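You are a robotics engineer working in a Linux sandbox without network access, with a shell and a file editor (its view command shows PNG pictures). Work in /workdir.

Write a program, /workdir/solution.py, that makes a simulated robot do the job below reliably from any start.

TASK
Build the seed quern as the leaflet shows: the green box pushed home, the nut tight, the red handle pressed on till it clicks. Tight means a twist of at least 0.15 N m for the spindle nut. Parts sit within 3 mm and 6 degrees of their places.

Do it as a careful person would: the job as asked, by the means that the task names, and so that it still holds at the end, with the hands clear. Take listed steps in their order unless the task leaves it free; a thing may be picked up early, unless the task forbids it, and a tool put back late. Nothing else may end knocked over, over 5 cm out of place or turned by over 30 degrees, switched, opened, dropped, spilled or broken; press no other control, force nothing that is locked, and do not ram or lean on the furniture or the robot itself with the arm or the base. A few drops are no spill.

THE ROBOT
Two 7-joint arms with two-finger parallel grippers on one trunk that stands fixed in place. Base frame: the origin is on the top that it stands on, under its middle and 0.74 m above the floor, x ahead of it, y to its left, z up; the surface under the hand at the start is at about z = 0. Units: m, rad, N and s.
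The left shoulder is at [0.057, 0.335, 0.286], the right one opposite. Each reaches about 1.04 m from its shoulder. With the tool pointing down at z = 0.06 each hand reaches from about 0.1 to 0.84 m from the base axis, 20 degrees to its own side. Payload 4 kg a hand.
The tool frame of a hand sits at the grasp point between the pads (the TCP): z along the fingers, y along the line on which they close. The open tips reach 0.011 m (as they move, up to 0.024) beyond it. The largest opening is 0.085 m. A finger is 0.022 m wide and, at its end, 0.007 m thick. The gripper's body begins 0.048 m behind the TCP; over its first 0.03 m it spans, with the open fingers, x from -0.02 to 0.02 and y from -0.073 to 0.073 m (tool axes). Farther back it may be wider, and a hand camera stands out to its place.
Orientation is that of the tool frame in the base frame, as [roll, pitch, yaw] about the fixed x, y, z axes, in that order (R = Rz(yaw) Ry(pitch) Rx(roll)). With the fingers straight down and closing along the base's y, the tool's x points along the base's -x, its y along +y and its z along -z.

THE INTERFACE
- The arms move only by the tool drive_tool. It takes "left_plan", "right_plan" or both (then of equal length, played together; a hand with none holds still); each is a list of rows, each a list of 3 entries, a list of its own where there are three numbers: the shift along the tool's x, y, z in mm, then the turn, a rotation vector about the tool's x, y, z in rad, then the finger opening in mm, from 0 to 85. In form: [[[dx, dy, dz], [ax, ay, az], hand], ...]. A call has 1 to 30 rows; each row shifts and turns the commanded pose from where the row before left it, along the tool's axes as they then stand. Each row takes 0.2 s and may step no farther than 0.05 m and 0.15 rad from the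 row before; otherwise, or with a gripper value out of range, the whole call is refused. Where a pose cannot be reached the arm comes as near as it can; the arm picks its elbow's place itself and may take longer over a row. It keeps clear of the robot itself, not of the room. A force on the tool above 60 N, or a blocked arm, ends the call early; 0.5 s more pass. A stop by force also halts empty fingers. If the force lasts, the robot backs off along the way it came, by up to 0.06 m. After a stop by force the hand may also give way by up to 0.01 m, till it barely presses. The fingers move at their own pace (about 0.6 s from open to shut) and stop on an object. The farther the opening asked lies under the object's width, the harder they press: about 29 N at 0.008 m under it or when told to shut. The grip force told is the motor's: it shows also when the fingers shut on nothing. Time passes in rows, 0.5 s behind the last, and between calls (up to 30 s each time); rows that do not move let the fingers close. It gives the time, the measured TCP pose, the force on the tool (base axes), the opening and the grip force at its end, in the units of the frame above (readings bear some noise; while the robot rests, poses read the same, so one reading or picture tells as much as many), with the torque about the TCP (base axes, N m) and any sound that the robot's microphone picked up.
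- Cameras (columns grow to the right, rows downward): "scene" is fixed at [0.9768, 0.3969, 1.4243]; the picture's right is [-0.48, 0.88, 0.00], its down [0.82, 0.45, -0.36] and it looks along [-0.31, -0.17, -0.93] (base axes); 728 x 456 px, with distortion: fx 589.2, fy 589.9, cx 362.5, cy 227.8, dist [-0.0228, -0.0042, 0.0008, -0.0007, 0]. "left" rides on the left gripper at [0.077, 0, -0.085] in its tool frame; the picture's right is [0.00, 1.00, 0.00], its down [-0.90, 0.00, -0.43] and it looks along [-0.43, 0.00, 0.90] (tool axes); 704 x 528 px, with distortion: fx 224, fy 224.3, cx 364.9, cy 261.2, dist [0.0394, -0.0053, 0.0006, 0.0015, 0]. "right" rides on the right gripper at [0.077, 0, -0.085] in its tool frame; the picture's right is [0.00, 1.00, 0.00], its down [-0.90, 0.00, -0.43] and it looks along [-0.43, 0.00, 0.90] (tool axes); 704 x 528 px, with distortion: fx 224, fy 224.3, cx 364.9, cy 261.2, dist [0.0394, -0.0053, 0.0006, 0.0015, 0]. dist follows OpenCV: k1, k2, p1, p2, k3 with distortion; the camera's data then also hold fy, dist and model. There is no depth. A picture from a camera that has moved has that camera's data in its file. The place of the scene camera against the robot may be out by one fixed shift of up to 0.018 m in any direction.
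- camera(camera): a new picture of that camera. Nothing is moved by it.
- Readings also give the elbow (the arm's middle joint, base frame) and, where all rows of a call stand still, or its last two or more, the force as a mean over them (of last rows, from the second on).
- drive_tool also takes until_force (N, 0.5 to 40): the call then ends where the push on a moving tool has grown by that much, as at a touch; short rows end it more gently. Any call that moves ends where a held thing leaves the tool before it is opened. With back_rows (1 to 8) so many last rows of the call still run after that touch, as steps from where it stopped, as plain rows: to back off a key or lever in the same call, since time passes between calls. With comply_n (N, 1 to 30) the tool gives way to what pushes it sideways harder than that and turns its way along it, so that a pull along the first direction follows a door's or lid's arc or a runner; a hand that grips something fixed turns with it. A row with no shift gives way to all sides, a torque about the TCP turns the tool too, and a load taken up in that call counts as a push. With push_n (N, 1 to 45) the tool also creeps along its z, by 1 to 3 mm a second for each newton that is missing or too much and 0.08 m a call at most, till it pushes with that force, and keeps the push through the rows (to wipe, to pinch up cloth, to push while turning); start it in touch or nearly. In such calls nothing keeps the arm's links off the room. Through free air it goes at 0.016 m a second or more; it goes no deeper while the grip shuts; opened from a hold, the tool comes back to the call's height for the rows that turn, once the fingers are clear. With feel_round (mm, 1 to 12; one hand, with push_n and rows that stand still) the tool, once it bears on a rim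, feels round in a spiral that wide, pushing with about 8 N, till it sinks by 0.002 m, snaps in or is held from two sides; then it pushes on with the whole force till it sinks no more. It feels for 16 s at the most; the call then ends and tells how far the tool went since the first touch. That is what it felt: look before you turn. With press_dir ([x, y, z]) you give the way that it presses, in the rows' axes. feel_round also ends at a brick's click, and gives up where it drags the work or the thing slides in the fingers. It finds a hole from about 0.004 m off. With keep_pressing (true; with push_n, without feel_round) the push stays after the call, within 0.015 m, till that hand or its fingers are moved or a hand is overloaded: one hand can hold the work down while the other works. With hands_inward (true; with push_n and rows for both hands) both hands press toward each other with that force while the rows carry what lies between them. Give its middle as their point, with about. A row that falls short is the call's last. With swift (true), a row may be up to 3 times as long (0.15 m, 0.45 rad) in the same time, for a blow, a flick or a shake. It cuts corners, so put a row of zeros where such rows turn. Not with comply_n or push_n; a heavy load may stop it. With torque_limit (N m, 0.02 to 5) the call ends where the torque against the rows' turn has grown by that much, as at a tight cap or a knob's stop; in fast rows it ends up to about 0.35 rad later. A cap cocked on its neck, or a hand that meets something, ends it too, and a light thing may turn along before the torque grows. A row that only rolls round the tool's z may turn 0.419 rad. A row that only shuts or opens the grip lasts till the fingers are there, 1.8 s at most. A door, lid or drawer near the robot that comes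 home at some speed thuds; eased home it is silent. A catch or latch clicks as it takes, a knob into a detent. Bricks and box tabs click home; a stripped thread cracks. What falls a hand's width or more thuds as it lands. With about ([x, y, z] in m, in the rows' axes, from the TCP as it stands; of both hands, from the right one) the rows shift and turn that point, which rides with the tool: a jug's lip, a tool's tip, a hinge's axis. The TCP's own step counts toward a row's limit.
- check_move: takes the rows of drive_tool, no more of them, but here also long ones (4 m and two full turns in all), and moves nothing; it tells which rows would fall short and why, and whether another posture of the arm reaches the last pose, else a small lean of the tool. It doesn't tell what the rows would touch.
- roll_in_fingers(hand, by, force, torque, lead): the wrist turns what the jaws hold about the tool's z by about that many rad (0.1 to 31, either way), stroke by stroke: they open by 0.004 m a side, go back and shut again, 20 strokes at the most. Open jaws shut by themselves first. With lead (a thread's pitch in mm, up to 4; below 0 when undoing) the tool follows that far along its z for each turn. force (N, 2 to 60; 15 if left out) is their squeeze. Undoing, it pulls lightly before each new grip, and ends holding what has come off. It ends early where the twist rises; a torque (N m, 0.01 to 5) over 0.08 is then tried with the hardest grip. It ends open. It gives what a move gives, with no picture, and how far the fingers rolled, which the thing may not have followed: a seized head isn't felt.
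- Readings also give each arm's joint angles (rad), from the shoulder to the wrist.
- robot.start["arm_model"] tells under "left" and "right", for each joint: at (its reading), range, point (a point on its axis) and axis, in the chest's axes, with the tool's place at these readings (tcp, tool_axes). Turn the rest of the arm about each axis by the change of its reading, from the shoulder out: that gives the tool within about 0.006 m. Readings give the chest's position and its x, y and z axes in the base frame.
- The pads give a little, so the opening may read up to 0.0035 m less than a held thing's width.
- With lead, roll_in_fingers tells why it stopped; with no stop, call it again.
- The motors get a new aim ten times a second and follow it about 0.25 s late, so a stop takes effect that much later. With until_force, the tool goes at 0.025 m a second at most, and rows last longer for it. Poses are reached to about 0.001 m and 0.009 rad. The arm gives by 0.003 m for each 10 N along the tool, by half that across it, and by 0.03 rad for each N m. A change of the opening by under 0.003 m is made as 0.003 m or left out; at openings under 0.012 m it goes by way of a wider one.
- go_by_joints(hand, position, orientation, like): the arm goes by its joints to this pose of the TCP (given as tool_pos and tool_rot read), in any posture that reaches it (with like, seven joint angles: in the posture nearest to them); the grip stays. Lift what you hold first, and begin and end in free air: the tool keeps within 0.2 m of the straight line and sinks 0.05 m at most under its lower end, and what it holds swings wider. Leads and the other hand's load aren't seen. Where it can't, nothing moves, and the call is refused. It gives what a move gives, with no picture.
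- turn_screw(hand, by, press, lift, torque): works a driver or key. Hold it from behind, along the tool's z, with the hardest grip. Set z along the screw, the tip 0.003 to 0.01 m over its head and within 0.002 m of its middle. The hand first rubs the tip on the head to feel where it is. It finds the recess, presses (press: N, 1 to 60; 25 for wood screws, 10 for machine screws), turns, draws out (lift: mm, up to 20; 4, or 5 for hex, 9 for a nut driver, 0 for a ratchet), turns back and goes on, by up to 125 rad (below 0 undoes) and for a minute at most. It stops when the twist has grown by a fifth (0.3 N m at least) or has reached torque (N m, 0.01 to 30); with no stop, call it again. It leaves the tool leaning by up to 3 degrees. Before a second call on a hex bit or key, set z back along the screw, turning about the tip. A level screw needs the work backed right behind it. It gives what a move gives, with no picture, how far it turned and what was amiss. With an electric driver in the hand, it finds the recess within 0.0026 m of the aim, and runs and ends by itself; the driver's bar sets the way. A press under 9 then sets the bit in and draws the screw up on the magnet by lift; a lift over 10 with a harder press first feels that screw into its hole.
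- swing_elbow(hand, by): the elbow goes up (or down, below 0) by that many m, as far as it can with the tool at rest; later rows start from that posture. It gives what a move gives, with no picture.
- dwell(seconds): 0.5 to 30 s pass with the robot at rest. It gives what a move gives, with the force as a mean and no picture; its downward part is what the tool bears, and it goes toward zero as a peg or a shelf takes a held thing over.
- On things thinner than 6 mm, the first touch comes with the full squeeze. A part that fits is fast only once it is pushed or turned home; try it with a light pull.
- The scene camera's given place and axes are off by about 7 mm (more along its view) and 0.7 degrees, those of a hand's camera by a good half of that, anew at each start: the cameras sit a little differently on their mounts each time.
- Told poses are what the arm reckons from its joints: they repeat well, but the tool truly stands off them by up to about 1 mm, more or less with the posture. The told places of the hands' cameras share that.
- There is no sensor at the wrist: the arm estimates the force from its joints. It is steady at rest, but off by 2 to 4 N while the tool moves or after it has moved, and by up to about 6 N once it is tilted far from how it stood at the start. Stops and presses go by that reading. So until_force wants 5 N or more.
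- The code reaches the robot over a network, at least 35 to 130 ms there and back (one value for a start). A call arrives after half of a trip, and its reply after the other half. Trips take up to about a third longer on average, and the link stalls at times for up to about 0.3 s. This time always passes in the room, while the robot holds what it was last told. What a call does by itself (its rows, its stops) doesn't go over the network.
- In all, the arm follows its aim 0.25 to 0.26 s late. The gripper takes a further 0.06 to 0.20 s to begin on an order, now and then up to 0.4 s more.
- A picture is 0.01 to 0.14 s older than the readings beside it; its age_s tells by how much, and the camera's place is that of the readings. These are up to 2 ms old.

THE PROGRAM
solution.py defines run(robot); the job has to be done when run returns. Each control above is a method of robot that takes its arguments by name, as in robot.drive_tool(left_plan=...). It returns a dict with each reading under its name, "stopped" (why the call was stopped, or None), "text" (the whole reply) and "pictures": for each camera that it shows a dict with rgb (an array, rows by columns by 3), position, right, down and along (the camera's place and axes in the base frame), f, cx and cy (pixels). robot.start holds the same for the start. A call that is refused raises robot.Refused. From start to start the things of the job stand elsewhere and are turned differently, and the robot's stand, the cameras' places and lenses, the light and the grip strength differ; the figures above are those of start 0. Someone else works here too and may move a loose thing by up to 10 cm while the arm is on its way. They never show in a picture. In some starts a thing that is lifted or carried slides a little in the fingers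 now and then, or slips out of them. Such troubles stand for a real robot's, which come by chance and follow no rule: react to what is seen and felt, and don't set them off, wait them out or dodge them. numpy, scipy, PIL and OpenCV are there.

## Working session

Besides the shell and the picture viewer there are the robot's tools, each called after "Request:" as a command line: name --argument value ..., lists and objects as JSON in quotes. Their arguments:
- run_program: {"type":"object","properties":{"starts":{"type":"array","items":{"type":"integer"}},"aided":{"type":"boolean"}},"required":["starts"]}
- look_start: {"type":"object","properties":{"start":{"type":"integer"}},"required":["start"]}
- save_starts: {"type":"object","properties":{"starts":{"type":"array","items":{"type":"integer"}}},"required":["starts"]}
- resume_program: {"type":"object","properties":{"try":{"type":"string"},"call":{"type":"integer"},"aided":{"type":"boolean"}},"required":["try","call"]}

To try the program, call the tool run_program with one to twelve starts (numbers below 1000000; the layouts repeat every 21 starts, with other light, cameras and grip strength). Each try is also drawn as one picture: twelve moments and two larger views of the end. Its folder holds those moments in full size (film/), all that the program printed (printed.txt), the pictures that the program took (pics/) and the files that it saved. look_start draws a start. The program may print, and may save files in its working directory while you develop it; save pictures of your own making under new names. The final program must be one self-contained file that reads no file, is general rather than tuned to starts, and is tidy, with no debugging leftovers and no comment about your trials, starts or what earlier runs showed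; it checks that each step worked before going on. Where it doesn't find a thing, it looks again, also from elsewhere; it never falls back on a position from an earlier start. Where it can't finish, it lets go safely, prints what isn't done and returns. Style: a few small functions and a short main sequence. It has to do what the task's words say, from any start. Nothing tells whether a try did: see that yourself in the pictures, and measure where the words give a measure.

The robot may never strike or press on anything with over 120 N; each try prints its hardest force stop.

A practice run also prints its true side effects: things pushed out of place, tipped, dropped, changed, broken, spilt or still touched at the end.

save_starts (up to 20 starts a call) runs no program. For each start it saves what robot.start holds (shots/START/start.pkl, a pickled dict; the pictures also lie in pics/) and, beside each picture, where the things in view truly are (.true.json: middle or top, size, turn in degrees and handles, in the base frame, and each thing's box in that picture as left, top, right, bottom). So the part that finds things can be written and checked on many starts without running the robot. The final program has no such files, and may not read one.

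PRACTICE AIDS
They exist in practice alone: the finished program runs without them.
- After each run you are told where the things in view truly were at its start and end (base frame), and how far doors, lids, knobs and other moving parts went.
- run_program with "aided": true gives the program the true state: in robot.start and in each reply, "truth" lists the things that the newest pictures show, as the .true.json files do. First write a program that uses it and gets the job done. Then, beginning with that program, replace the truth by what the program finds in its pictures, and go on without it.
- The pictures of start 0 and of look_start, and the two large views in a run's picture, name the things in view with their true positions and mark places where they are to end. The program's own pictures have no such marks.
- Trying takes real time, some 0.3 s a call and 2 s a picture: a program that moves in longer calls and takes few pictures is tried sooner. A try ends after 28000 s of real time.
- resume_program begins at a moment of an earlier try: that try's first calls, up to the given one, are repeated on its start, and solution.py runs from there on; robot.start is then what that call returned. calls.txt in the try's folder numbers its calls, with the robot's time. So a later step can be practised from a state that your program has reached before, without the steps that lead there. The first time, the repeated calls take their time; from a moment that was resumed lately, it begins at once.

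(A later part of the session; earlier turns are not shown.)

```bash
cd /workdir && wc -l src/*.py && cat src/00_head.py src/50_arm.py
```

```text
   84 src/00_head.py
  139 src/10_shapes.py
   80 src/15_things.py
  176 src/20_view.py
  239 src/30_find.py
  148 src/50_arm.py
  307 src/60_bench.py
  341 src/70_grasp.py
  293 src/80_job.py
   53 src/90_dev.py
 1860 total
"""Builds the seed quern. Lengths are in mm, poses are 4x4 matrices, angles are in degrees."""
import contextlib
import functools
import itertools

import cv2
import numpy as np
from scipy.ndimage import distance_transform_edt, maximum_filter
from scipy.spatial import KDTree
from scipy.spatial.transform import Rotation

inv = np.linalg.inv
norm = np.linalg.norm
UP = np.array([0.0, 0.0, 1.0])


class Trouble(Exception):
    """A step did not work out."""


# ---------------------------------------------------------------- poses

def pose(p=(0, 0, 0), turn=(0, 0, 0)):
    """Pose from a place and a rotation vector."""
    T = np.eye(4)
    T[:3, :3] = Rotation.from_rotvec(np.array(turn, float), degrees=True).as_matrix()
    T[:3, 3] = p
    return T


def shift(x=0, y=0, z=0):
    return pose((x, y, z))


def spin(angle):
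    return pose(turn=(0, 0, angle))


def carry(T, points):
    return np.asarray(points, float) @ T[:3, :3].T + T[:3, 3]


def turn_of(T):
    return Rotation.from_matrix(T[:3, :3]).as_rotvec(degrees=True)


def wrap(angle):
    return (angle + 180) % 360 - 180


def bearing(v):
    return np.degrees(np.arctan2(v[1], v[0]))


def angle_between(a, b):
    return np.degrees(np.arctan2(norm(np.cross(a, b)), np.dot(a, b)))


def unit(v):
    return np.asarray(v) / max(norm(v), 1e-9)


def swing(a, b):
    """The shortest rotation vector that takes direction a to direction b."""
    return unit(np.cross(a, b)) * angle_between(a, b)


def turned_about(point, turn):
    return pose(point, turn) @ pose(-np.asarray(point))


FINGERS_DOWN = pose(turn=(0, 180, 0))


def tool_at(p, yaw, lean=(0, 0, 0)):
    """Tool pose with the fingers down; at yaw 0 the camera looks ahead."""
    return pose(p, lean) @ spin(yaw) @ FINGERS_DOWN


def split_tool(T):
    """The place, yaw and lean that tool_at makes T from."""
    lean = swing(-UP, T[:3, 2])
    return T[:3, 3].copy(), bearing((pose(turn=-lean) @ T @ FINGERS_DOWN)[:3, 0]), lean



# ---------------------------------------------------------------- arms

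class Arm:
    def __init__(self, robot, side):
        self.robot, self.side = robot, side
        self.sign = 1 if side == "left" else -1
        self.shoulder = np.array([58.0, 335 * self.sign, 286])
        self.rest = tool_at((450, 380 * self.sign, 290), 180)
        self.opening, self.sounds = 85.0, ""
        self.held, self.width, self.grip, self.grip_seen = None, None, None, False
        self.read(robot.start)
        self.aim = self.tool.copy()
        self.mount = inv(self.tool) @ camera_pose(robot.start["pictures"][side])

    def read(self, reply):
        self.tool = pose(np.array(reply[self.side + "_tool_pos"]) * 1000)
        self.tool[:3, :3] = Rotation.from_euler("xyz", reply[self.side + "_tool_rot"]).as_matrix()
        about = self.easy_yaw(self.tool[:3, 3]) - self.sign * np.degrees(reply[self.side + "_joint angles"][6])
        self.yaw = about + wrap(split_tool(self.tool)[1] - about)
        self.gap = reply[self.side + "_finger_gap"] * 1000
        self.reply = reply
        self.sounds += str(reply.get("heard", ""))
        if self.held:
            self.held.T = self.tool @ self.grip
            if self.gap < max(self.width - 4.5, 1) or "left the tool" in str(reply["stopped"]):
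                raise Trouble(f"the {self.forget('lost').name} slipped out of the fingers")

    def forget(self, state):
        """Notes that the hand holds its part no longer; gives the part."""
        part, self.held = self.held, None
        if part:
            part.state = state
        return part

    def do(self, control, **given):
        """Calls a control that leaves the tool at a pose of its own choosing."""
        try:
            self.read(control(**given))
        finally:
            self.aim = self.tool.copy()

    def reset(self):
        """Goes to the rest pose in the usual posture."""
        angles = Rotation.from_matrix(self.rest[:3, :3]).as_euler("xyz")
        with contextlib.suppress(self.robot.Refused):
            self.do(self.robot.go_by_joints, hand=self.side, position=(self.rest[:3, 3] / 1000).tolist(),
                    orientation=angles.tolist(), like=[0, 0.35, 0, 1.5, 0, 1.3, 0])

    def easy_yaw(self, p):
        """The yaw at which the wrist is in the middle of its range."""
        return 180 * self.sign + 1.1 * bearing(p - self.shoulder)

    def reaches(self, T):
        """Whether the wrist can be where this tool pose needs it, and bend as far, with the elbow up."""
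        wrist = carry(T, (0, 0, -310)) - self.shoulder
        span = norm(wrist)
        if not 260 < span < 724:
            return False
        along = (span ** 2 + 421 ** 2 - 314 ** 2) / (2 * span)
        elbow = along * unit(wrist) + np.sqrt(421 ** 2 - along ** 2) * unit(UP - wrist[2] * wrist / span ** 2)
        return angle_between(wrist - elbow, T[:3, 2]) < 113

    def ease(self, T):
        """The pose, leant toward the shoulder as far as the reach calls for."""
        p = T[:3, 3]
        way = unit(np.cross(UP, self.shoulder - p))
        leant = (turned_about(p, lean * way) @ T for lean in range(0, 41, 4))
        return next((T for T in leant if self.reaches(T)), T)

    def strain(self, T):
        """How awkward the pose is."""
        p, yaw, lean = split_tool(T)
        twist = abs(wrap(yaw - self.easy_yaw(p)))
        return norm(lean) / 5 + twist / 60 + max(twist - 120, 0) / 12 + norm(p - self.shoulder) / 300

    def bodies(self, T):
        """The hand and what it holds, with the tool at T."""
        return [Body(gripper(round(max(self.gap, self.opening))), T)] + ([self.held.at(T @ self.grip)] if self.held else [])

    def path(self, start, goal, step):
        """Evenly spaced poses up to the goal, turning the way the wrist can."""
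        (p0, yaw0, lean0), (p1, yaw1, lean1) = split_tool(start), split_tool(goal)
        yaw0 = self.yaw + wrap(yaw0 - self.yaw)
        yaw1, easy = yaw0 + wrap(yaw1 - yaw0), self.easy_yaw(p1)
        if abs(yaw1 - easy) > 185 and abs(yaw1 - yaw0) > 10:
            yaw1 = easy + wrap(yaw1 - easy)
        n = int(max(norm(p1 - p0) / step, (abs(yaw1 - yaw0) + norm(lean1 - lean0)) / 8)) + 1
        return [tool_at(p0 + t * (p1 - p0), yaw0 + t * (yaw1 - yaw0), lean0 + t * (lean1 - lean0))
                for t in np.arange(1, n + 1) / n]

    def follow(self, poses, **options):
        """Drives through the poses; tells whether the arm got to the last one."""
        for first in range(0, len(poses), 30):
            rows = []
            for T in poses[first:first + 30]:
                step, self.aim = inv(self.aim) @ T, T
                rows.append([step[:3, 3].tolist(), np.radians(turn_of(step)).tolist(), float(self.opening)])
            try:
                self.read(self.robot.drive_tool(**{self.side + "_plan": rows}, **options))
            finally:
                miss = inv(self.aim) @ self.tool
                short = self.reply["stopped"] or norm(miss[:3, 3]) > 5 or norm(turn_of(miss)) > 2.5
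                self.aim = self.tool.copy() if short else self.aim @ pose(0.4 * miss[:3, 3], 0.4 * turn_of(miss))
            if short:
                log("short", self.side, str(self.reply["stopped"])[:70], miss[:3, 3].round(1), turn_of(miss).round(1), self.reply[self.side + "_joint angles"])  # DEV
                return False
        return True

    def move(self, goal, step=40, **options):
        return self.follow(self.path(self.aim, goal, step) + [goal], **options)

    def feel(self, goal, force=8, step=3):
        """Moves slowly; tells whether it got there without meeting that force."""
        return self.move(goal, step, until_force=force)

    def press(self, force):
        """Pushes along the fingers with that force for a moment."""
        self.do(self.robot.drive_tool, **{self.side + "_plan": [[[0, 0, 0], [0, 0, 0], self.opening]] * 10}, push_n=force)

    def roll(self, angle, torque):
        """Screws on what is between the fingers; tells whether it took that torque."""
        self.forget("loose")
        self.do(self.robot.roll_in_fingers, hand=self.side, by=np.radians(angle), lead=THREAD_PITCH, torque=torque, force=20)
        self.opening = self.gap
        return "torque asked for" in str(self.reply["stopped"])

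    def fingers(self, opening):
        self.opening = float(np.clip(opening, 0, 85))
        self.follow([self.aim])

    def hold(self, part, width):
        """Shuts the fingers on the part, which they centre between them."""
        self.fingers(width - 10)
        if not -4.5 < self.gap - width < 3:
            self.fingers(width + 12)
            raise Trouble(f"the fingers missed the {part.name}")
        self.held, self.grip, self.width, part.state = part, inv(self.tool) @ part.T, width, "held"

    def release(self, room=12):
        self.forget("loose")
        self.fingers(self.width + room)

    def look(self):
        view = View(self.robot.camera(camera=self.side)["pictures"][self.side], self)
        note_view(view)  # DEV
        return view
```

```bash
cd /workdir && cat src/80_job.py
```

```text
# ---------------------------------------------------------------- the steps of the leaflet

# The box's way in, as arguments of on_rails: one corner comes down between the rails first and is laid against its rail.
ENTRY = [(-94, 8, 10, -2.5, 6), (-76, 8, 10, -2.5, 6), (-75.5, 1.5, 10, -2.5, 6), (-75, 1.5, 10, 2.2, 6),
         (-69, 1.5, 10, 1.6, 6), (-60, 1.5, 9, 0.6), (-20, 1.5, 4), (20, 1)]
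HOME = 76
# Twists to ask for, roll by roll; the lesser ones are for fingers that slip before they reach the first.
TWISTS = [0.3] * 9 + [0.23] * 2 + [0.18] * 2


def all_round(T):
    return [T @ spin(angle) for angle in range(0, 360, 15)]


def fit_pillar(bench):
    base, waiting = bench.base, [part for part in bench.those("loose") if part.name == "pillar"]
    if not waiting:
        raise Trouble("a pillar is not to be found")
    free = [corner for corner in CORNERS
            if all(norm(part.T[:3, 3] - carry(base.T, (*corner, 11))) > 10 for part in bench.those("built"))]
    pillar = min(waiting, key=lambda part: norm(part.middle - base.middle))
    install(bench, pillar, lambda: [T for corner in free for T in all_round(base.T @ shift(*corner, 11))], 11)


def fit_deck(bench):
    """Small parts that the deck would put out of the hand's reach are moved away first."""
    for part in bench.those("loose"):
        if part.name in ("handle", "nut") and clearance([part], bench.those("built")) < 25:
            move_aside(bench, part)
    install(bench, bench.named("deck"), lambda: [bench.base.T @ shift(z=72) @ spin(angle) for angle in (0, 180)], 11)


def on_rails(base, nose, up=0, pitch=0, side=0, yaw=0):
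    """The box's pose with its front lower edge at that y of the base, and that far above the base's top."""
    return base.T @ pose((side, nose, 22 + up), (0, 0, yaw)) @ pose(turn=(-pitch, 0, 0)) @ shift(y=-75)


def nose_of(base, box):
    """How far in the box's nose is; None unless it lies between the rails."""
    nose = carry(inv(base.T) @ box.T, (0, 75, 0))[1]
    off = inv(on_rails(base, nose)) @ box.T
    return nose if norm(off[:3, 3]) < 3 and norm(turn_of(off)) < 3 and nose > -20 else None


def insert_box(bench, box):
    """Carries the box in under the deck, nose down, as far as the hand can go with it."""
    base = bench.base
    for part in bench.those("loose"):
        if part is not box and part.wire[:, 2].max() > base.T[2, 3] + 20 and clearance([part], [bench.runway()]) < 0:
            move_aside(bench, part)
    stations = lambda: [on_rails(base, *ENTRY[0])], lambda: [on_rails(base, *ENTRY[-1])]
    arm, grasp, _, _ = best_grasp(bench, bench.arms, box, functools.partial(price_of_bringing, bench, box, stations))
    over = on_rails(base, 110, 60) @ inv(box.T) @ grasp
    back = 25 * base.T[:3, 1] - 60 * np.sign(over[:3, 0] @ base.T[:3, 1]) * base.T[:3, 1]
    sight_quern(bench, [bench.look_from(arm, pose(side * base.T[:3, 0] + back) @ over) for side in (-150, 150)])
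    arm = fetch(bench, box, *stations)
    bench.travel(arm, on_rails(base, *ENTRY[0]) @ inv(arm.grip))
    sight_held(arm)
    way = [on_rails(base, *stage) @ inv(arm.grip) for stage in ENTRY]
    for number, T in enumerate(way):
        done = arm.feel(T, 12, 4)
        log("slid", done, (inv(T @ arm.grip @ shift(y=75)) @ box.T @ shift(y=75))[:3, 3].round(1), arm.reply[arm.side + "_ft_force"])  # DEV
        if not done:
            for T in way[:number][::-1]:
                arm.move(T, 8)
            raise Trouble("the box does not go between its rails")
    arm.feel(on_rails(base, ENTRY[-1][0], -0.5) @ inv(arm.grip))
    leave(arm, 14, 60)


def sight_box(bench, arm, box):
    """Measures from beside the rails how far in the box's nose is."""
    base = bench.base
    yaw = min((bearing(side * base.T[:, 0]) for side in (-1, 1)), key=lambda yaw: abs(wrap(yaw - arm.easy_yaw(base.middle))))
    view = bench.look_from(arm, tool_at(carry(base.T, (0, -150, 70)), yaw))
    sight_quern(bench, [view])
    others = bench.things(box)
    seen = refine(box, [view], others, (1, 5, 1, 0, 0, 1), (8, 5, 3, 2, 1.5, 1.5), base.T[:3, :3])
    log("box", round(support([seen], [view], others), 2), (inv(on_rails(base, 0)) @ seen.T)[:3, 3].round(1), turn_of(inv(base.T) @ seen.T).round(1))  # DEV
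    show([view], [seen], others)  # DEV
    if support([seen], [view], others) < 0.25 or nose_of(base, seen) is None:
        box.state = "lost"
        raise Trouble("the box does not lie between its rails")
    box.T = seen.T
    return nose_of(base, box)


def push_box(bench, arm, box, start):
    """Pushes the box home with the side of the shut fingers against its knob."""
    base = bench.base

    def pushing(nose, yaw):
        knob = carry(on_rails(base, nose), (0, -91 - 11, 17))
        return arm.ease(tool_at(knob, yaw, max(nose - 20, 0) / 7 * base.T[:3, 0]) @ shift(z=-fingertip(0)))

    def cost(yaw):
        T = pushing(HOME + 2, yaw)
        return clearance([Body(gripper(0), T)], bench.things(box)) < 2, arm.strain(T)

    yaw = min((bearing(side * base.T[:, 1]) for side in (-1, 1)), key=cost)
    arm.opening = 0
    bench.travel(arm, arm.ease(shift(z=45) @ pushing(start - 10, yaw)))
    if not arm.feel(pushing(start - 10, yaw), 8, 5):
        raise Trouble("the fingers met something behind the box")
    done = arm.feel(pushing(HOME - 6, yaw), 10, 4) and arm.feel(pushing(HOME + 2, yaw), 6, 1)
    log("pushed", done, (inv(base.T) @ arm.tool)[:3, 3] - (inv(base.T) @ pushing(76, yaw))[:3, 3], arm.reply[arm.side + "_ft_force"])  # DEV
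    reached = carry(inv(base.T) @ arm.tool, (0, 0, fingertip(0)))[1] + 91 + 11 + 75
    box.T = on_rails(base, np.clip(reached, start, HOME))
    arm.move(pushing(reached - 25, yaw), 15)


def slide_box(bench):
    box = bench.named("box")
    if nose_of(bench.base, box) is None:
        insert_box(bench, box)
    arm = bench.arm_for(carry(bench.base.T, (0, -130, 0)))
    for _ in range(4):
        nose = sight_box(bench, arm, box)
        if nose > HOME - 1.8:
            box.state = "built"
            return
        box.state = "loose"
        push_box(bench, arm, box, nose)
    raise Trouble("the box does not go home")


def fit_bed_stone(bench):
    deck = bench.named("deck")
    install(bench, bench.named("bed stone"), lambda: all_round(deck.T @ shift(z=12)), 64)


def fit_runner(bench):
    base, bed = bench.base, bench.named("bed stone")
    install(bench, bench.named("runner"), lambda: [pose(carry(bed.T, (0, 0, 18)), turn_of(base.T))], 46)


def round_the_nut(arm, deck):
    """The tool pose from which the fingers reach the nut all the way down its thread."""
    p = carry(deck.T, (0, 0, 68 + fingertip(30)))
    return tool_at(p, arm.easy_yaw(p) + 90)


def start_nut(bench, nut, deck):
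    """Presses the nut lightly onto the thread; gives the arm that holds it there."""
    def places():
        return all_round(deck.T @ shift(z=73))

    if is_at(bench, nut, lambda: [deck.T @ shift(z=z) for z in range(65, 77, 2)], 5):
        arm = bench.arm_for(nut.middle)
        arm.opening = 46
        bench.travel(arm, shift(z=35) @ round_the_nut(arm, deck))
        arm.feel(round_the_nut(arm, deck))
        arm.hold(nut, 30)
        arm.feel(shift(z=-1.5) @ arm.aim, 6, 1)
        return arm
    arm = fetch(bench, nut, places)
    place = hover(bench, arm, places, 4)
    if askew(arm.grip):
        raise Trouble("the nut has tipped in the fingers")
    place = place @ spin(split_tool(round_the_nut(arm, deck))[1] - arm.yaw)
    arm.move(shift(z=12) @ place @ inv(arm.grip))
    lower(arm, shift(z=-1) @ place, 5, 6)
    return arm


def screw_nut(bench):
    deck, nut = bench.named("deck"), bench.named("nut")
    arm = start_nut(bench, nut, deck)
    for number, twist in enumerate(TWISTS):
        tight = arm.roll(350 if number else 175, twist)
        log("rolled", (inv(round_the_nut(arm, deck)) @ arm.tool)[:3, 3].round(1), arm.reply["stopped"], arm.reply.get("fingers rolled"), round(arm.gap, 1))  # DEV
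        if tight or arm.gap < 33:
            break
        arm.opening = 46
        arm.move(round_the_nut(arm, deck))
    leave(arm, 16)
    if not tight:
        raise Trouble("the nut does not get tight")
    confirm(bench, arm, nut, deck.T @ shift(z=65))


def fit_hopper(bench):
    runner = bench.named("runner")
    install(bench, bench.named("hopper"), lambda: all_round(runner.T @ shift(z=20)), 28)


def clicked(bench):
    return any(sound in arm.sounds for arm in bench.arms for sound in ("snap", "click"))


def press_handle(bench):
    runner, handle = bench.named("runner"), bench.named("handle")

    def places():
        return all_round(runner.T @ PIN)

    if is_at(bench, handle, places, 6):
        arm, place = bench.arm_for(handle.middle), handle.T
        arm.opening = 0
        bench.travel(arm, tool_at(carry(place, (0, 0, 125)), arm.easy_yaw(handle.middle)))
    else:
        for arm in bench.arms:
            arm.sounds = ""
        arm, place = set_on(bench, handle, places, 46, within=7)
        arm.fingers(0)
    top = tool_at(carry(place, (0, 0, 68 + fingertip(0))), arm.yaw)
    arm.move(shift(z=7) @ top, 8)
    for force in (12, 20, 28, 36, 45):
        if not clicked(bench):
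            arm.press(force)
            log("pressed", force, (arm.tool[:3, 3] - top[:3, 3]).round(1), arm.reply[arm.side + "_ft_force"], arm.reply["stopped"], arm.sounds)  # DEV
    arm.move(shift(z=15) @ top, 8)
    arm.fingers(60)
    if not clicked(bench):
        raise Trouble("the handle does not click")
    confirm(bench, arm, handle, place)


def turn_runner(bench):
    """Turns the runner by its handle, if that does not stand where the leaflet shows it."""
    runner, handle = bench.named("runner"), bench.named("handle")
    for _ in range(3):
        arm, axle = bench.arm_for(handle.middle), runner.T[:3, 3]
        off = wrap(bearing(bench.base.T[:, 0]) - bearing(handle.middle - axle))
        log("runner off", round(off, 1))  # DEV
        if abs(off) < 2.5:
            return
        grasp = tool_at(carry(handle.T, (0, 0, 55 + fingertip(18))), arm.easy_yaw(axle) - off / 2)
        turns = [turned_about(axle, angle * UP) for angle in np.linspace(0, off, int(abs(off) / 3) + 3)]
        arm.opening = 46
        bench.travel(arm, shift(z=30) @ grasp)
        if not arm.feel(grasp):
            raise Trouble("the fingers met something on their way to the handle")
        arm.fingers(8)
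        arm.follow([turn @ grasp for turn in turns], until_force=10)
        arm.fingers(46)
        arm.move(shift(z=30) @ arm.aim, 10)
        runner.T = turns[-1] @ runner.T
        confirm(bench, arm, handle, turns[-1] @ handle.T)


STEPS = {"pillar": fit_pillar, "deck": fit_deck, "box": slide_box, "bed stone": fit_bed_stone, "runner": fit_runner,
         "nut": screw_nut, "hopper": fit_hopper, "handle": press_handle}


# ---------------------------------------------------------------- the job

ATTEMPTS = 12


def build(bench, offset):
    """Takes stock, does the steps that are still to be done, and makes sure that runner and box have stayed put."""
    for arm in bench.arms:
        arm.reset()
    (take_stock if bench.board else survey)(bench, offset)
    for arm in bench.arms:
        if arm.held:
            put_aside(bench, arm)
    while bench.to_do():
        log("STEP", bench.to_do()[0])  # DEV
        STEPS[bench.to_do()[0]](bench)
    turn_runner(bench)
    slide_box(bench)


def withdraw(bench):
    """Sets down what is held, draws the hands out of whatever they were doing and takes them to their rest poses."""
    for arm in sorted(bench.arms, key=lambda arm: bool(arm.held)):
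        with contextlib.suppress(Trouble, arm.robot.Refused):
            if arm.held:
                put_aside(bench, arm)
        with contextlib.suppress(Trouble, arm.robot.Refused):
            if not arm.held and norm(arm.tool[:3, 3] - arm.rest[:3, 3]) > 20:
                arm.move(arm.ease(arm.aim @ shift(z=-50)), 15)
            bench.travel(arm, arm.rest, alone=False)


def run(robot):
    robot = dev_start(robot)  # DEV
    bench = Bench(robot)
    DEV["bench"] = bench  # DEV
    for attempt in range(ATTEMPTS):
        try:
            build(bench, OFFSETS[attempt % len(OFFSETS)])
            break
        except (Trouble, robot.Refused) as trouble:
            print("Trouble:", trouble)
            log("TROUBLE", trouble)  # DEV
            withdraw(bench)
    withdraw(bench)
    print("Not done: " + ", ".join(bench.to_do()) if bench.to_do() else "The quern is built.")
```

```bash
cd /workdir && cat src/60_bench.py
```

```text
# ---------------------------------------------------------------- the workplace

SAFE_HEIGHT = 100
OVERVIEW = [(470, 100, 270), (560, 200, 180), (520, 300, 90), (450, 330, 0)]
OFFSETS = [(0, 0, 0), (70, 50, -60), (-10, -60, -30)]
ORDER = ["base"] + ["pillar"] * 4 + ["deck", "box", "bed stone", "runner", "nut", "hopper", "handle"]
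SURE = {"pillar": 0.4, "handle": 0.35, "nut": 0.6}


class Bench:
    """The arms and all that is known about the things around them."""

    def __init__(self, robot):
        self.arms = [Arm(robot, "left"), Arm(robot, "right")]
        self.board, self.ground, self.fixed = None, [TABLE], []
        self.parts = [Part(name) for name in ORDER]
        self.base = self.parts[0]

    def those(self, *states):
        return [part for part in self.parts if part.state in states]

    def to_do(self):
        return [part.name for part in self.those("lost", "loose", "held")]

    def things(self, *but):
        """What stands about."""
        return [thing for thing in self.fixed + self.those("built", "loose") if thing not in but]

    def named(self, name):
        part = next(part for part in self.parts if part.name == name)
        if part.state == "lost":
            raise Trouble(f"the {name} is not to be found")
        return part

    def other(self, arm):
        return self.arms[arm is self.arms[0]]

    def arm_for(self, point):
        return min(self.arms, key=lambda arm: norm(arm.shoulder - point))

    def travel(self, arm, goal, alone=True, exact=True):
        """Goes up, over and down to the goal; unless told otherwise the other arm gets out of the way first."""
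        other = self.other(arm)
        if alone and norm(other.tool[:3, 3] - other.rest[:3, 3]) > 20:
            self.travel(other, other.rest, alone=False)
        across = self.low_road(arm, goal) if arm.held else self.high_road(arm, goal)
        route = arm.path(arm.aim, across[0], 25) + across[1:] + arm.path(across[-1], goal, 25) + [goal]
        if not arm.follow(smooth(arm, route)) and (exact or arm.reply["stopped"]):
            raise Trouble(f"the {arm.side} arm did not get where it was sent")

    def clear(self, arm, T, floor, gap=18):
        """Whether the hand and its load, at that pose, are above the floor height and away from all things."""
        bodies = arm.bodies(T)
        return min(body.wire[:, 2].min() for body in bodies) > floor and clearance(bodies, self.things()) > gap

    def high_road(self, arm, goal):
        """The way for an empty hand, which passes above anything that may stand about."""
        for height in range(120, 381, 20):
            up, over = (arm.ease(shift(z=max(height - T[2, 3], 0)) @ T) for T in (arm.aim, goal))
            across = [up] + [arm.ease(T) for T in arm.path(up, over, 40)]
            if all(self.clear(arm, T, SAFE_HEIGHT - 10) for T in across):
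                break
        return across

    def low_road(self, arm, goal):
        """The way for a load, which rises only where things are in its way, so that it never has far to fall."""
        low = min(arm.aim[2, 3], goal[2, 3])
        start, end = (shift(z=low - T[2, 3]) @ T for T in (arm.aim, goal))
        level = [start] + arm.path(start, end, 20)
        rises = np.array([next((up for up in range(0, 300, 8) if self.clear(arm, arm.ease(shift(z=up) @ T), BOARD_TOP + 16)), 300)
                          for T in level], float)
        rises[[0, -1]] = np.maximum(rises[[0, -1]], (arm.aim[2, 3] - low, goal[2, 3] - low))
        rises = maximum_filter(rises, 3)
        rises = np.minimum(np.maximum.accumulate(rises), np.maximum.accumulate(rises[::-1])[::-1])
        return [arm.ease(shift(z=up) @ T) for up, T in zip(rises, level)]

    def look_from(self, arm, T):
        """A view from that tool pose, or from as far above it as keeps the hand clear and within reach."""
        if not arm.held:
            arm.opening = 85
        poses = [arm.ease(shift(z=up) @ T) for up in range(0, 300, 10)]
        clear = (T for T in sorted(poses, key=lambda T: not arm.reaches(T)) if self.clear(arm, T, 0, 15))
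        self.travel(arm, next(clear, poses[-1]), exact=False)
        return sight_held(arm) if arm.held else arm.look()

    def runway(self):
        return Body(RUNWAY, self.base.T)


def smooth(arm, route):
    """The route without needless stops and with no step longer than a row may be."""
    poses = [arm.aim]
    for T in route[:-1]:
        step = inv(poses[-1]) @ T
        count = int(np.ceil(max(norm(step[:3, 3]) / 48, norm(turn_of(step)) / 8.4) - 0.001))
        poses += [poses[-1] @ pose(step[:3, 3] * k / count, turn_of(step) * k / count) for k in range(1, count + 1)]
    return poses[1:] + [route[-1]] * 2


def overview(bench, offset):
    """Pictures of the whole workplace from both hands."""
    return [bench.look_from(arm, pose(offset) @ tool_at((x, y * arm.sign, 290), yaw * arm.sign))
            for arm in bench.arms for x, y, yaw in OVERVIEW]


def look_round(bench, point, offset):
    """Pictures of the surroundings of a point from three sides."""
    arm = bench.arm_for(point)
    above = np.add((*point[:2], 210), offset)
    return [bench.look_from(arm, tool_at(above, arm.easy_yaw(above) + turn) @ shift(x=25)) for turn in (-110, 0, 110)]


def calibrate(bench, arm, base, far_view):
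    """Corrects the place of the arm's camera by pictures of the base from three sides."""
    views = [far_view]
    for turn, height in ((90, 165), (0, 130), (-90, 130)):
        yaw = arm.easy_yaw(base.middle) + turn * arm.sign
        views.append(bench.look_from(arm, tool_at((*base.middle[:2], height), yaw) @ shift(x=-35)))
    mount = arm.mount
    fitted = refine(base, views, [], (9, 9, 0, 0, 0, 5), (28, 22, 16, 12, 9, 6, 4, 3, 2, 1.5, 1.5), tune=arm)
    log("calibrated", arm.side, fitted, [round(support([fitted], [v], []), 2) for v in views], (inv(mount) @ arm.mount)[:3, 3].round(1))  # DEV
    if min(support([fitted], [view], []) for view in views[1:]) < 0.55:
        arm.mount = mount
        raise Trouble("the base is not where it seemed to be")
    base.T = fitted.T
    return views[1:]


def only(name, views, votes, known):
    merit, body = next(iter(spot(name, views, votes, known)), (0, None))
    if merit < 0.35:
        raise Trouble(f"the {name} is not to be seen")
    return right_way_round(body, nearest_views(views, body.middle, 6), [])


def laid_flat(body, height, views):
    """Fits a thing that is known to lie level at that height."""
    level = body.at(pose((*body.T[:2, 3], height), (0, 0, bearing(body.T[:, 0]))))
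    return refine(level, views, [], (9, 9, 0, 0, 0, 3), (12, 8, 5, 3, 2, 1.5))


def survey(bench, offset):
    """Finds the board, the leaflet and the base, calibrates the cameras, and finds the loose parts."""
    views = overview(bench, offset)
    votes = paint_votes(views)
    board = only("board", views, votes, [])
    bench.fixed = [only("leaflet", views, votes, [board])]
    base = laid_flat(only("base", views, votes, [board]), BOARD_TOP, views)
    for arm in bench.arms[::-1]:
        views += calibrate(bench, arm, base, next(view for view in views if view.arm is arm))
    bench.board, bench.base.T, bench.base.state = laid_flat(board, 0, views), base.T, "built"
    bench.ground = [TABLE, Body(Shape(board.shape.pieces[0]), bench.board.T)]
    bench.fixed = [settle(bench.fixed[0], views, []), Body(Shape(*board.shape.pieces[1:]), bench.board.T, "rack"),
                   Body(FENCE, bench.board.T, "fence")]
    log("board", bench.board, *bench.fixed)  # DEV
    locate(bench, views)


def take_stock(bench, offset):
    """Finds the quern and the loose parts again after a mishap."""
    views = overview(bench, offset)
    find_quern(bench, views)
    locate(bench, views)
    if [part for part in bench.those("loose") if gone(bench, part, views)]:
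        locate(bench, views)


def find_quern(bench, views):
    """Finds what is built so far, also if it has been moved far."""
    built, near = bench.those("built"), nearest_views(views, bench.base.middle, 5)
    motions = [np.eye(4)]
    if support(built, near, bench.things(*built)) < 0.3:
        seen = guesses("base", paint_votes(views), no_room_for("base", [bench.board], 1))
        motions += [T @ inv(bench.base.T) for T in seen if T[:3, 0] @ bench.base.T[:3, 0] > 0][:10]
    fits = []
    for motion in motions:
        moved = [part.at(motion @ part.T) for part in built]
        motion = align(moved, near, [], (9, 9, 0, 0, 0, 5), (12, 8, 5, 3, 2, 1.5)) @ motion
        fits.append((support([part.at(motion @ part.T) for part in built], near, []), motion))
    merit, motion = max(fits, key=lambda fit: fit[0])
    log("found quern", round(merit, 2), (carry(motion, bench.base.middle) - bench.base.middle).round(1), turn_of(motion)[2].round(1), len(fits))  # DEV
    for part in built if merit > 0.3 else ():
        part.T = motion @ part.T


def locate(bench, views=None):
    """Looks for the lost parts, again and from elsewhere as long as one is missing."""
    for offset in OFFSETS:
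        lost = sorted(bench.those("lost"), key=lambda part: -part.shape.radius)
        if not lost:
            return
        views = list(views or overview(bench, offset))
        for part in [part for part in lost if part.T is not None][:2]:
            views += look_round(bench, part.middle, offset)
        note_search(bench, views)  # DEV
        votes = paint_votes(views)
        for name in dict.fromkeys(part.name for part in lost):
            seek(bench, [part for part in lost if part.name == name], views, votes)
        views = None


def seek(bench, wanted, views, votes):
    """Picks out lost parts of one kind; those seen before may have fallen straight down, or onto other things."""
    name, doubted = wanted[0].name, []
    hints = [shift(z=-fall) @ part.T for part in wanted if part.T is not None for fall in np.arange(0, part.T[2, 3] + 4, 4)]
    for merit, body in spot(name, views, votes, [bench.board] + bench.things(), 17 if hints else 1, hints):
        if not wanted or merit < 0.12 or len(doubted) > 3:
            break
        if overlaps(body, bench.things()) or any(norm(body.middle - place) < 5 for place in doubted):
            continue
        body = right_way_round(body, nearest_views(views, body.middle, 6), bench.things())
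        log("spotted", round(merit, 2), body)  # DEV
        sure = merit > SURE.get(name, 0.45) and not hints
        if sure or examine(bench, bench.arm_for(body.middle), body) and not overlaps(body, bench.things()):
            part = wanted.pop(0)
            part.T, part.state = body.T, "loose"
        else:
            doubted.append(body.middle)


def overlaps(body, things):
    """Whether a good share of the body lies within the things."""
    skin = carry(body.T, body.shape.skin[::5])
    return any((thing.distance(skin, 0) < -0.6).mean() > 0.15 for thing in things)


def examine(bench, arm, part):
    """Measures a loose part from two sides; gives the views, or nothing if it is not there."""
    middle, others = part.middle, bench.things(part)
    height = max(part.wire[:, 2].max() + 45, 60 + part.shape.radius, SAFE_HEIGHT + 20)
    easy = arm.easy_yaw(middle)
    yaws = sorted((easy - 50, easy + 50), key=lambda yaw: abs(yaw - arm.yaw))
    views = [bench.look_from(arm, tool_at((*middle[:2], height), yaw)) for yaw in yaws]
    seen = settle(nudge(part, views)[1], views, others)
    merits = [support([seen], [view], others) for view in views]
    log("examined", np.round(merits, 2), seen, "moved", (seen.middle - part.middle).round(1))  # DEV
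    show(views, [seen], others)  # DEV
    if np.mean(merits) < 0.6 * SURE.get(part.name, 0.6) + 0.03 or min(merits) < 0.12:
        return []
    if part.name == "handle" and lying(seen):
        views += [bench.look_from(arm, end_on(arm, T)) for T in (seen.T, seen.T @ END_FOR_END)]
        seen = settle(seen, views, others, (3, 2, 1.5))
        show(views[-2:], [seen], others)  # DEV
    part.T = right_way_round(seen, views, others).T
    return views


def end_on(arm, T):
    """A tool pose from which the camera sees the lower end of a handle that lies at T."""
    ahead = unit(T[:3, 2] * (1, 1, 0))
    camera = T[:3, 3] - 115 * ahead + 85 * UP
    easy = arm.easy_yaw(camera)
    return tool_at(camera, easy + np.clip(wrap(bearing(ahead) - easy), -115, 115)) @ shift(x=-77)


def gone(bench, part, views):
    """Whether the views show that a loose part is lost; if it is still there, its pose is renewed."""
    views, others = nearest_views(views, part.middle, 4), bench.things(part)
    if len(marks([part], views, others)) > 0.4 * len(part.shape.wire):
        seen = settle(nudge(part, views)[1], views, others)
        merit = support([seen], views, others)
        if merit < 0.35 or norm(seen.middle - part.middle) > 3: log("neighbour", part, round(merit, 2), (seen.middle - part.middle).round(1))  # DEV
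        if merit > 0.4:
            part.T = seen.T
        if merit < 0.17:
            part.state = "lost"
    return part.state == "lost"


def sight_quern(bench, views):
    """Brings the place of what is built so far up to date; gives by how much it was off."""
    built = bench.those("built")
    others = bench.things(*built)
    if len(marks(built, views, others)) < 40:
        return np.eye(4)
    motion = align(built, views, others, (5, 5, 1, 0, 0, 2), (6, 4, 3, 2, 1.5, 1.5))
    moved = [part.at(motion @ part.T) for part in built]
    merit = support(moved, views, others)
    log("quern", round(merit, 2), (moved[0].middle - built[0].middle).round(1), turn_of(motion)[2].round(2))  # DEV
    show(views[-1:], moved, others)  # DEV
    if merit < 0.3:
        raise Trouble("the quern is not where it was")
    for part, now in zip(built, moved):
        part.T = now.T
    return motion


def sight_held(arm):
    """Measures how the part sits in the fingers, in which it may have slid; gives the view, with the part ruled out."""
    view, part, axes = arm.look(), arm.held, arm.tool[:3, :3]
    seen = refine(part, [view], [], (0.12, 0.5, 0.12, 0.2, 0.12, 0.5), (3, 2, 1.5, 1.5), axes)
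    roll = 2 if part.name == "hopper" else 0.2  # held by its rim, the hopper can also tip toward a finger
    tips = [(0, tip, 0) for tip in (-16, -7, 7, 16)] + [(tip * roll, 0, 0) for tip in (-4, 4)]
    slides = [shift(z=down) for down in (0, 4, 8, 13)] + [turned_about((0, 0, 12), tip) for tip in tips]
    slid = [refine(part.at(arm.tool @ slide @ arm.grip), [view], [], (1, 0.5, 2, roll, 2, 2), (6, 4, 3, 2, 1.5, 1.5), axes)
            for slide in slides]
    merits = [support([fit], [view], []) for fit in slid]
    log("held", part.name, round(support([seen], [view], []), 2), np.round(merits, 2), axes.T @ (seen.middle - part.middle), "free", axes.T @ (slid[int(np.argmax(merits))].middle - part.middle), turn_of(inv(arm.tool) @ slid[int(np.argmax(merits))].T @ inv(arm.grip)).round(1), "gap", round(arm.gap, 1))  # DEV
    if max(merits) > support([seen], [view], []) + 0.1:
        log("SLID")  # DEV
        seen = slid[int(np.argmax(merits))]
    show([view], [seen], [])  # DEV
    part.T, arm.grip, arm.grip_seen = seen.T, inv(arm.tool) @ seen.T, max(merits) > 0.22
    view.hide(part.shape.pieces, part.T)
    return view
```

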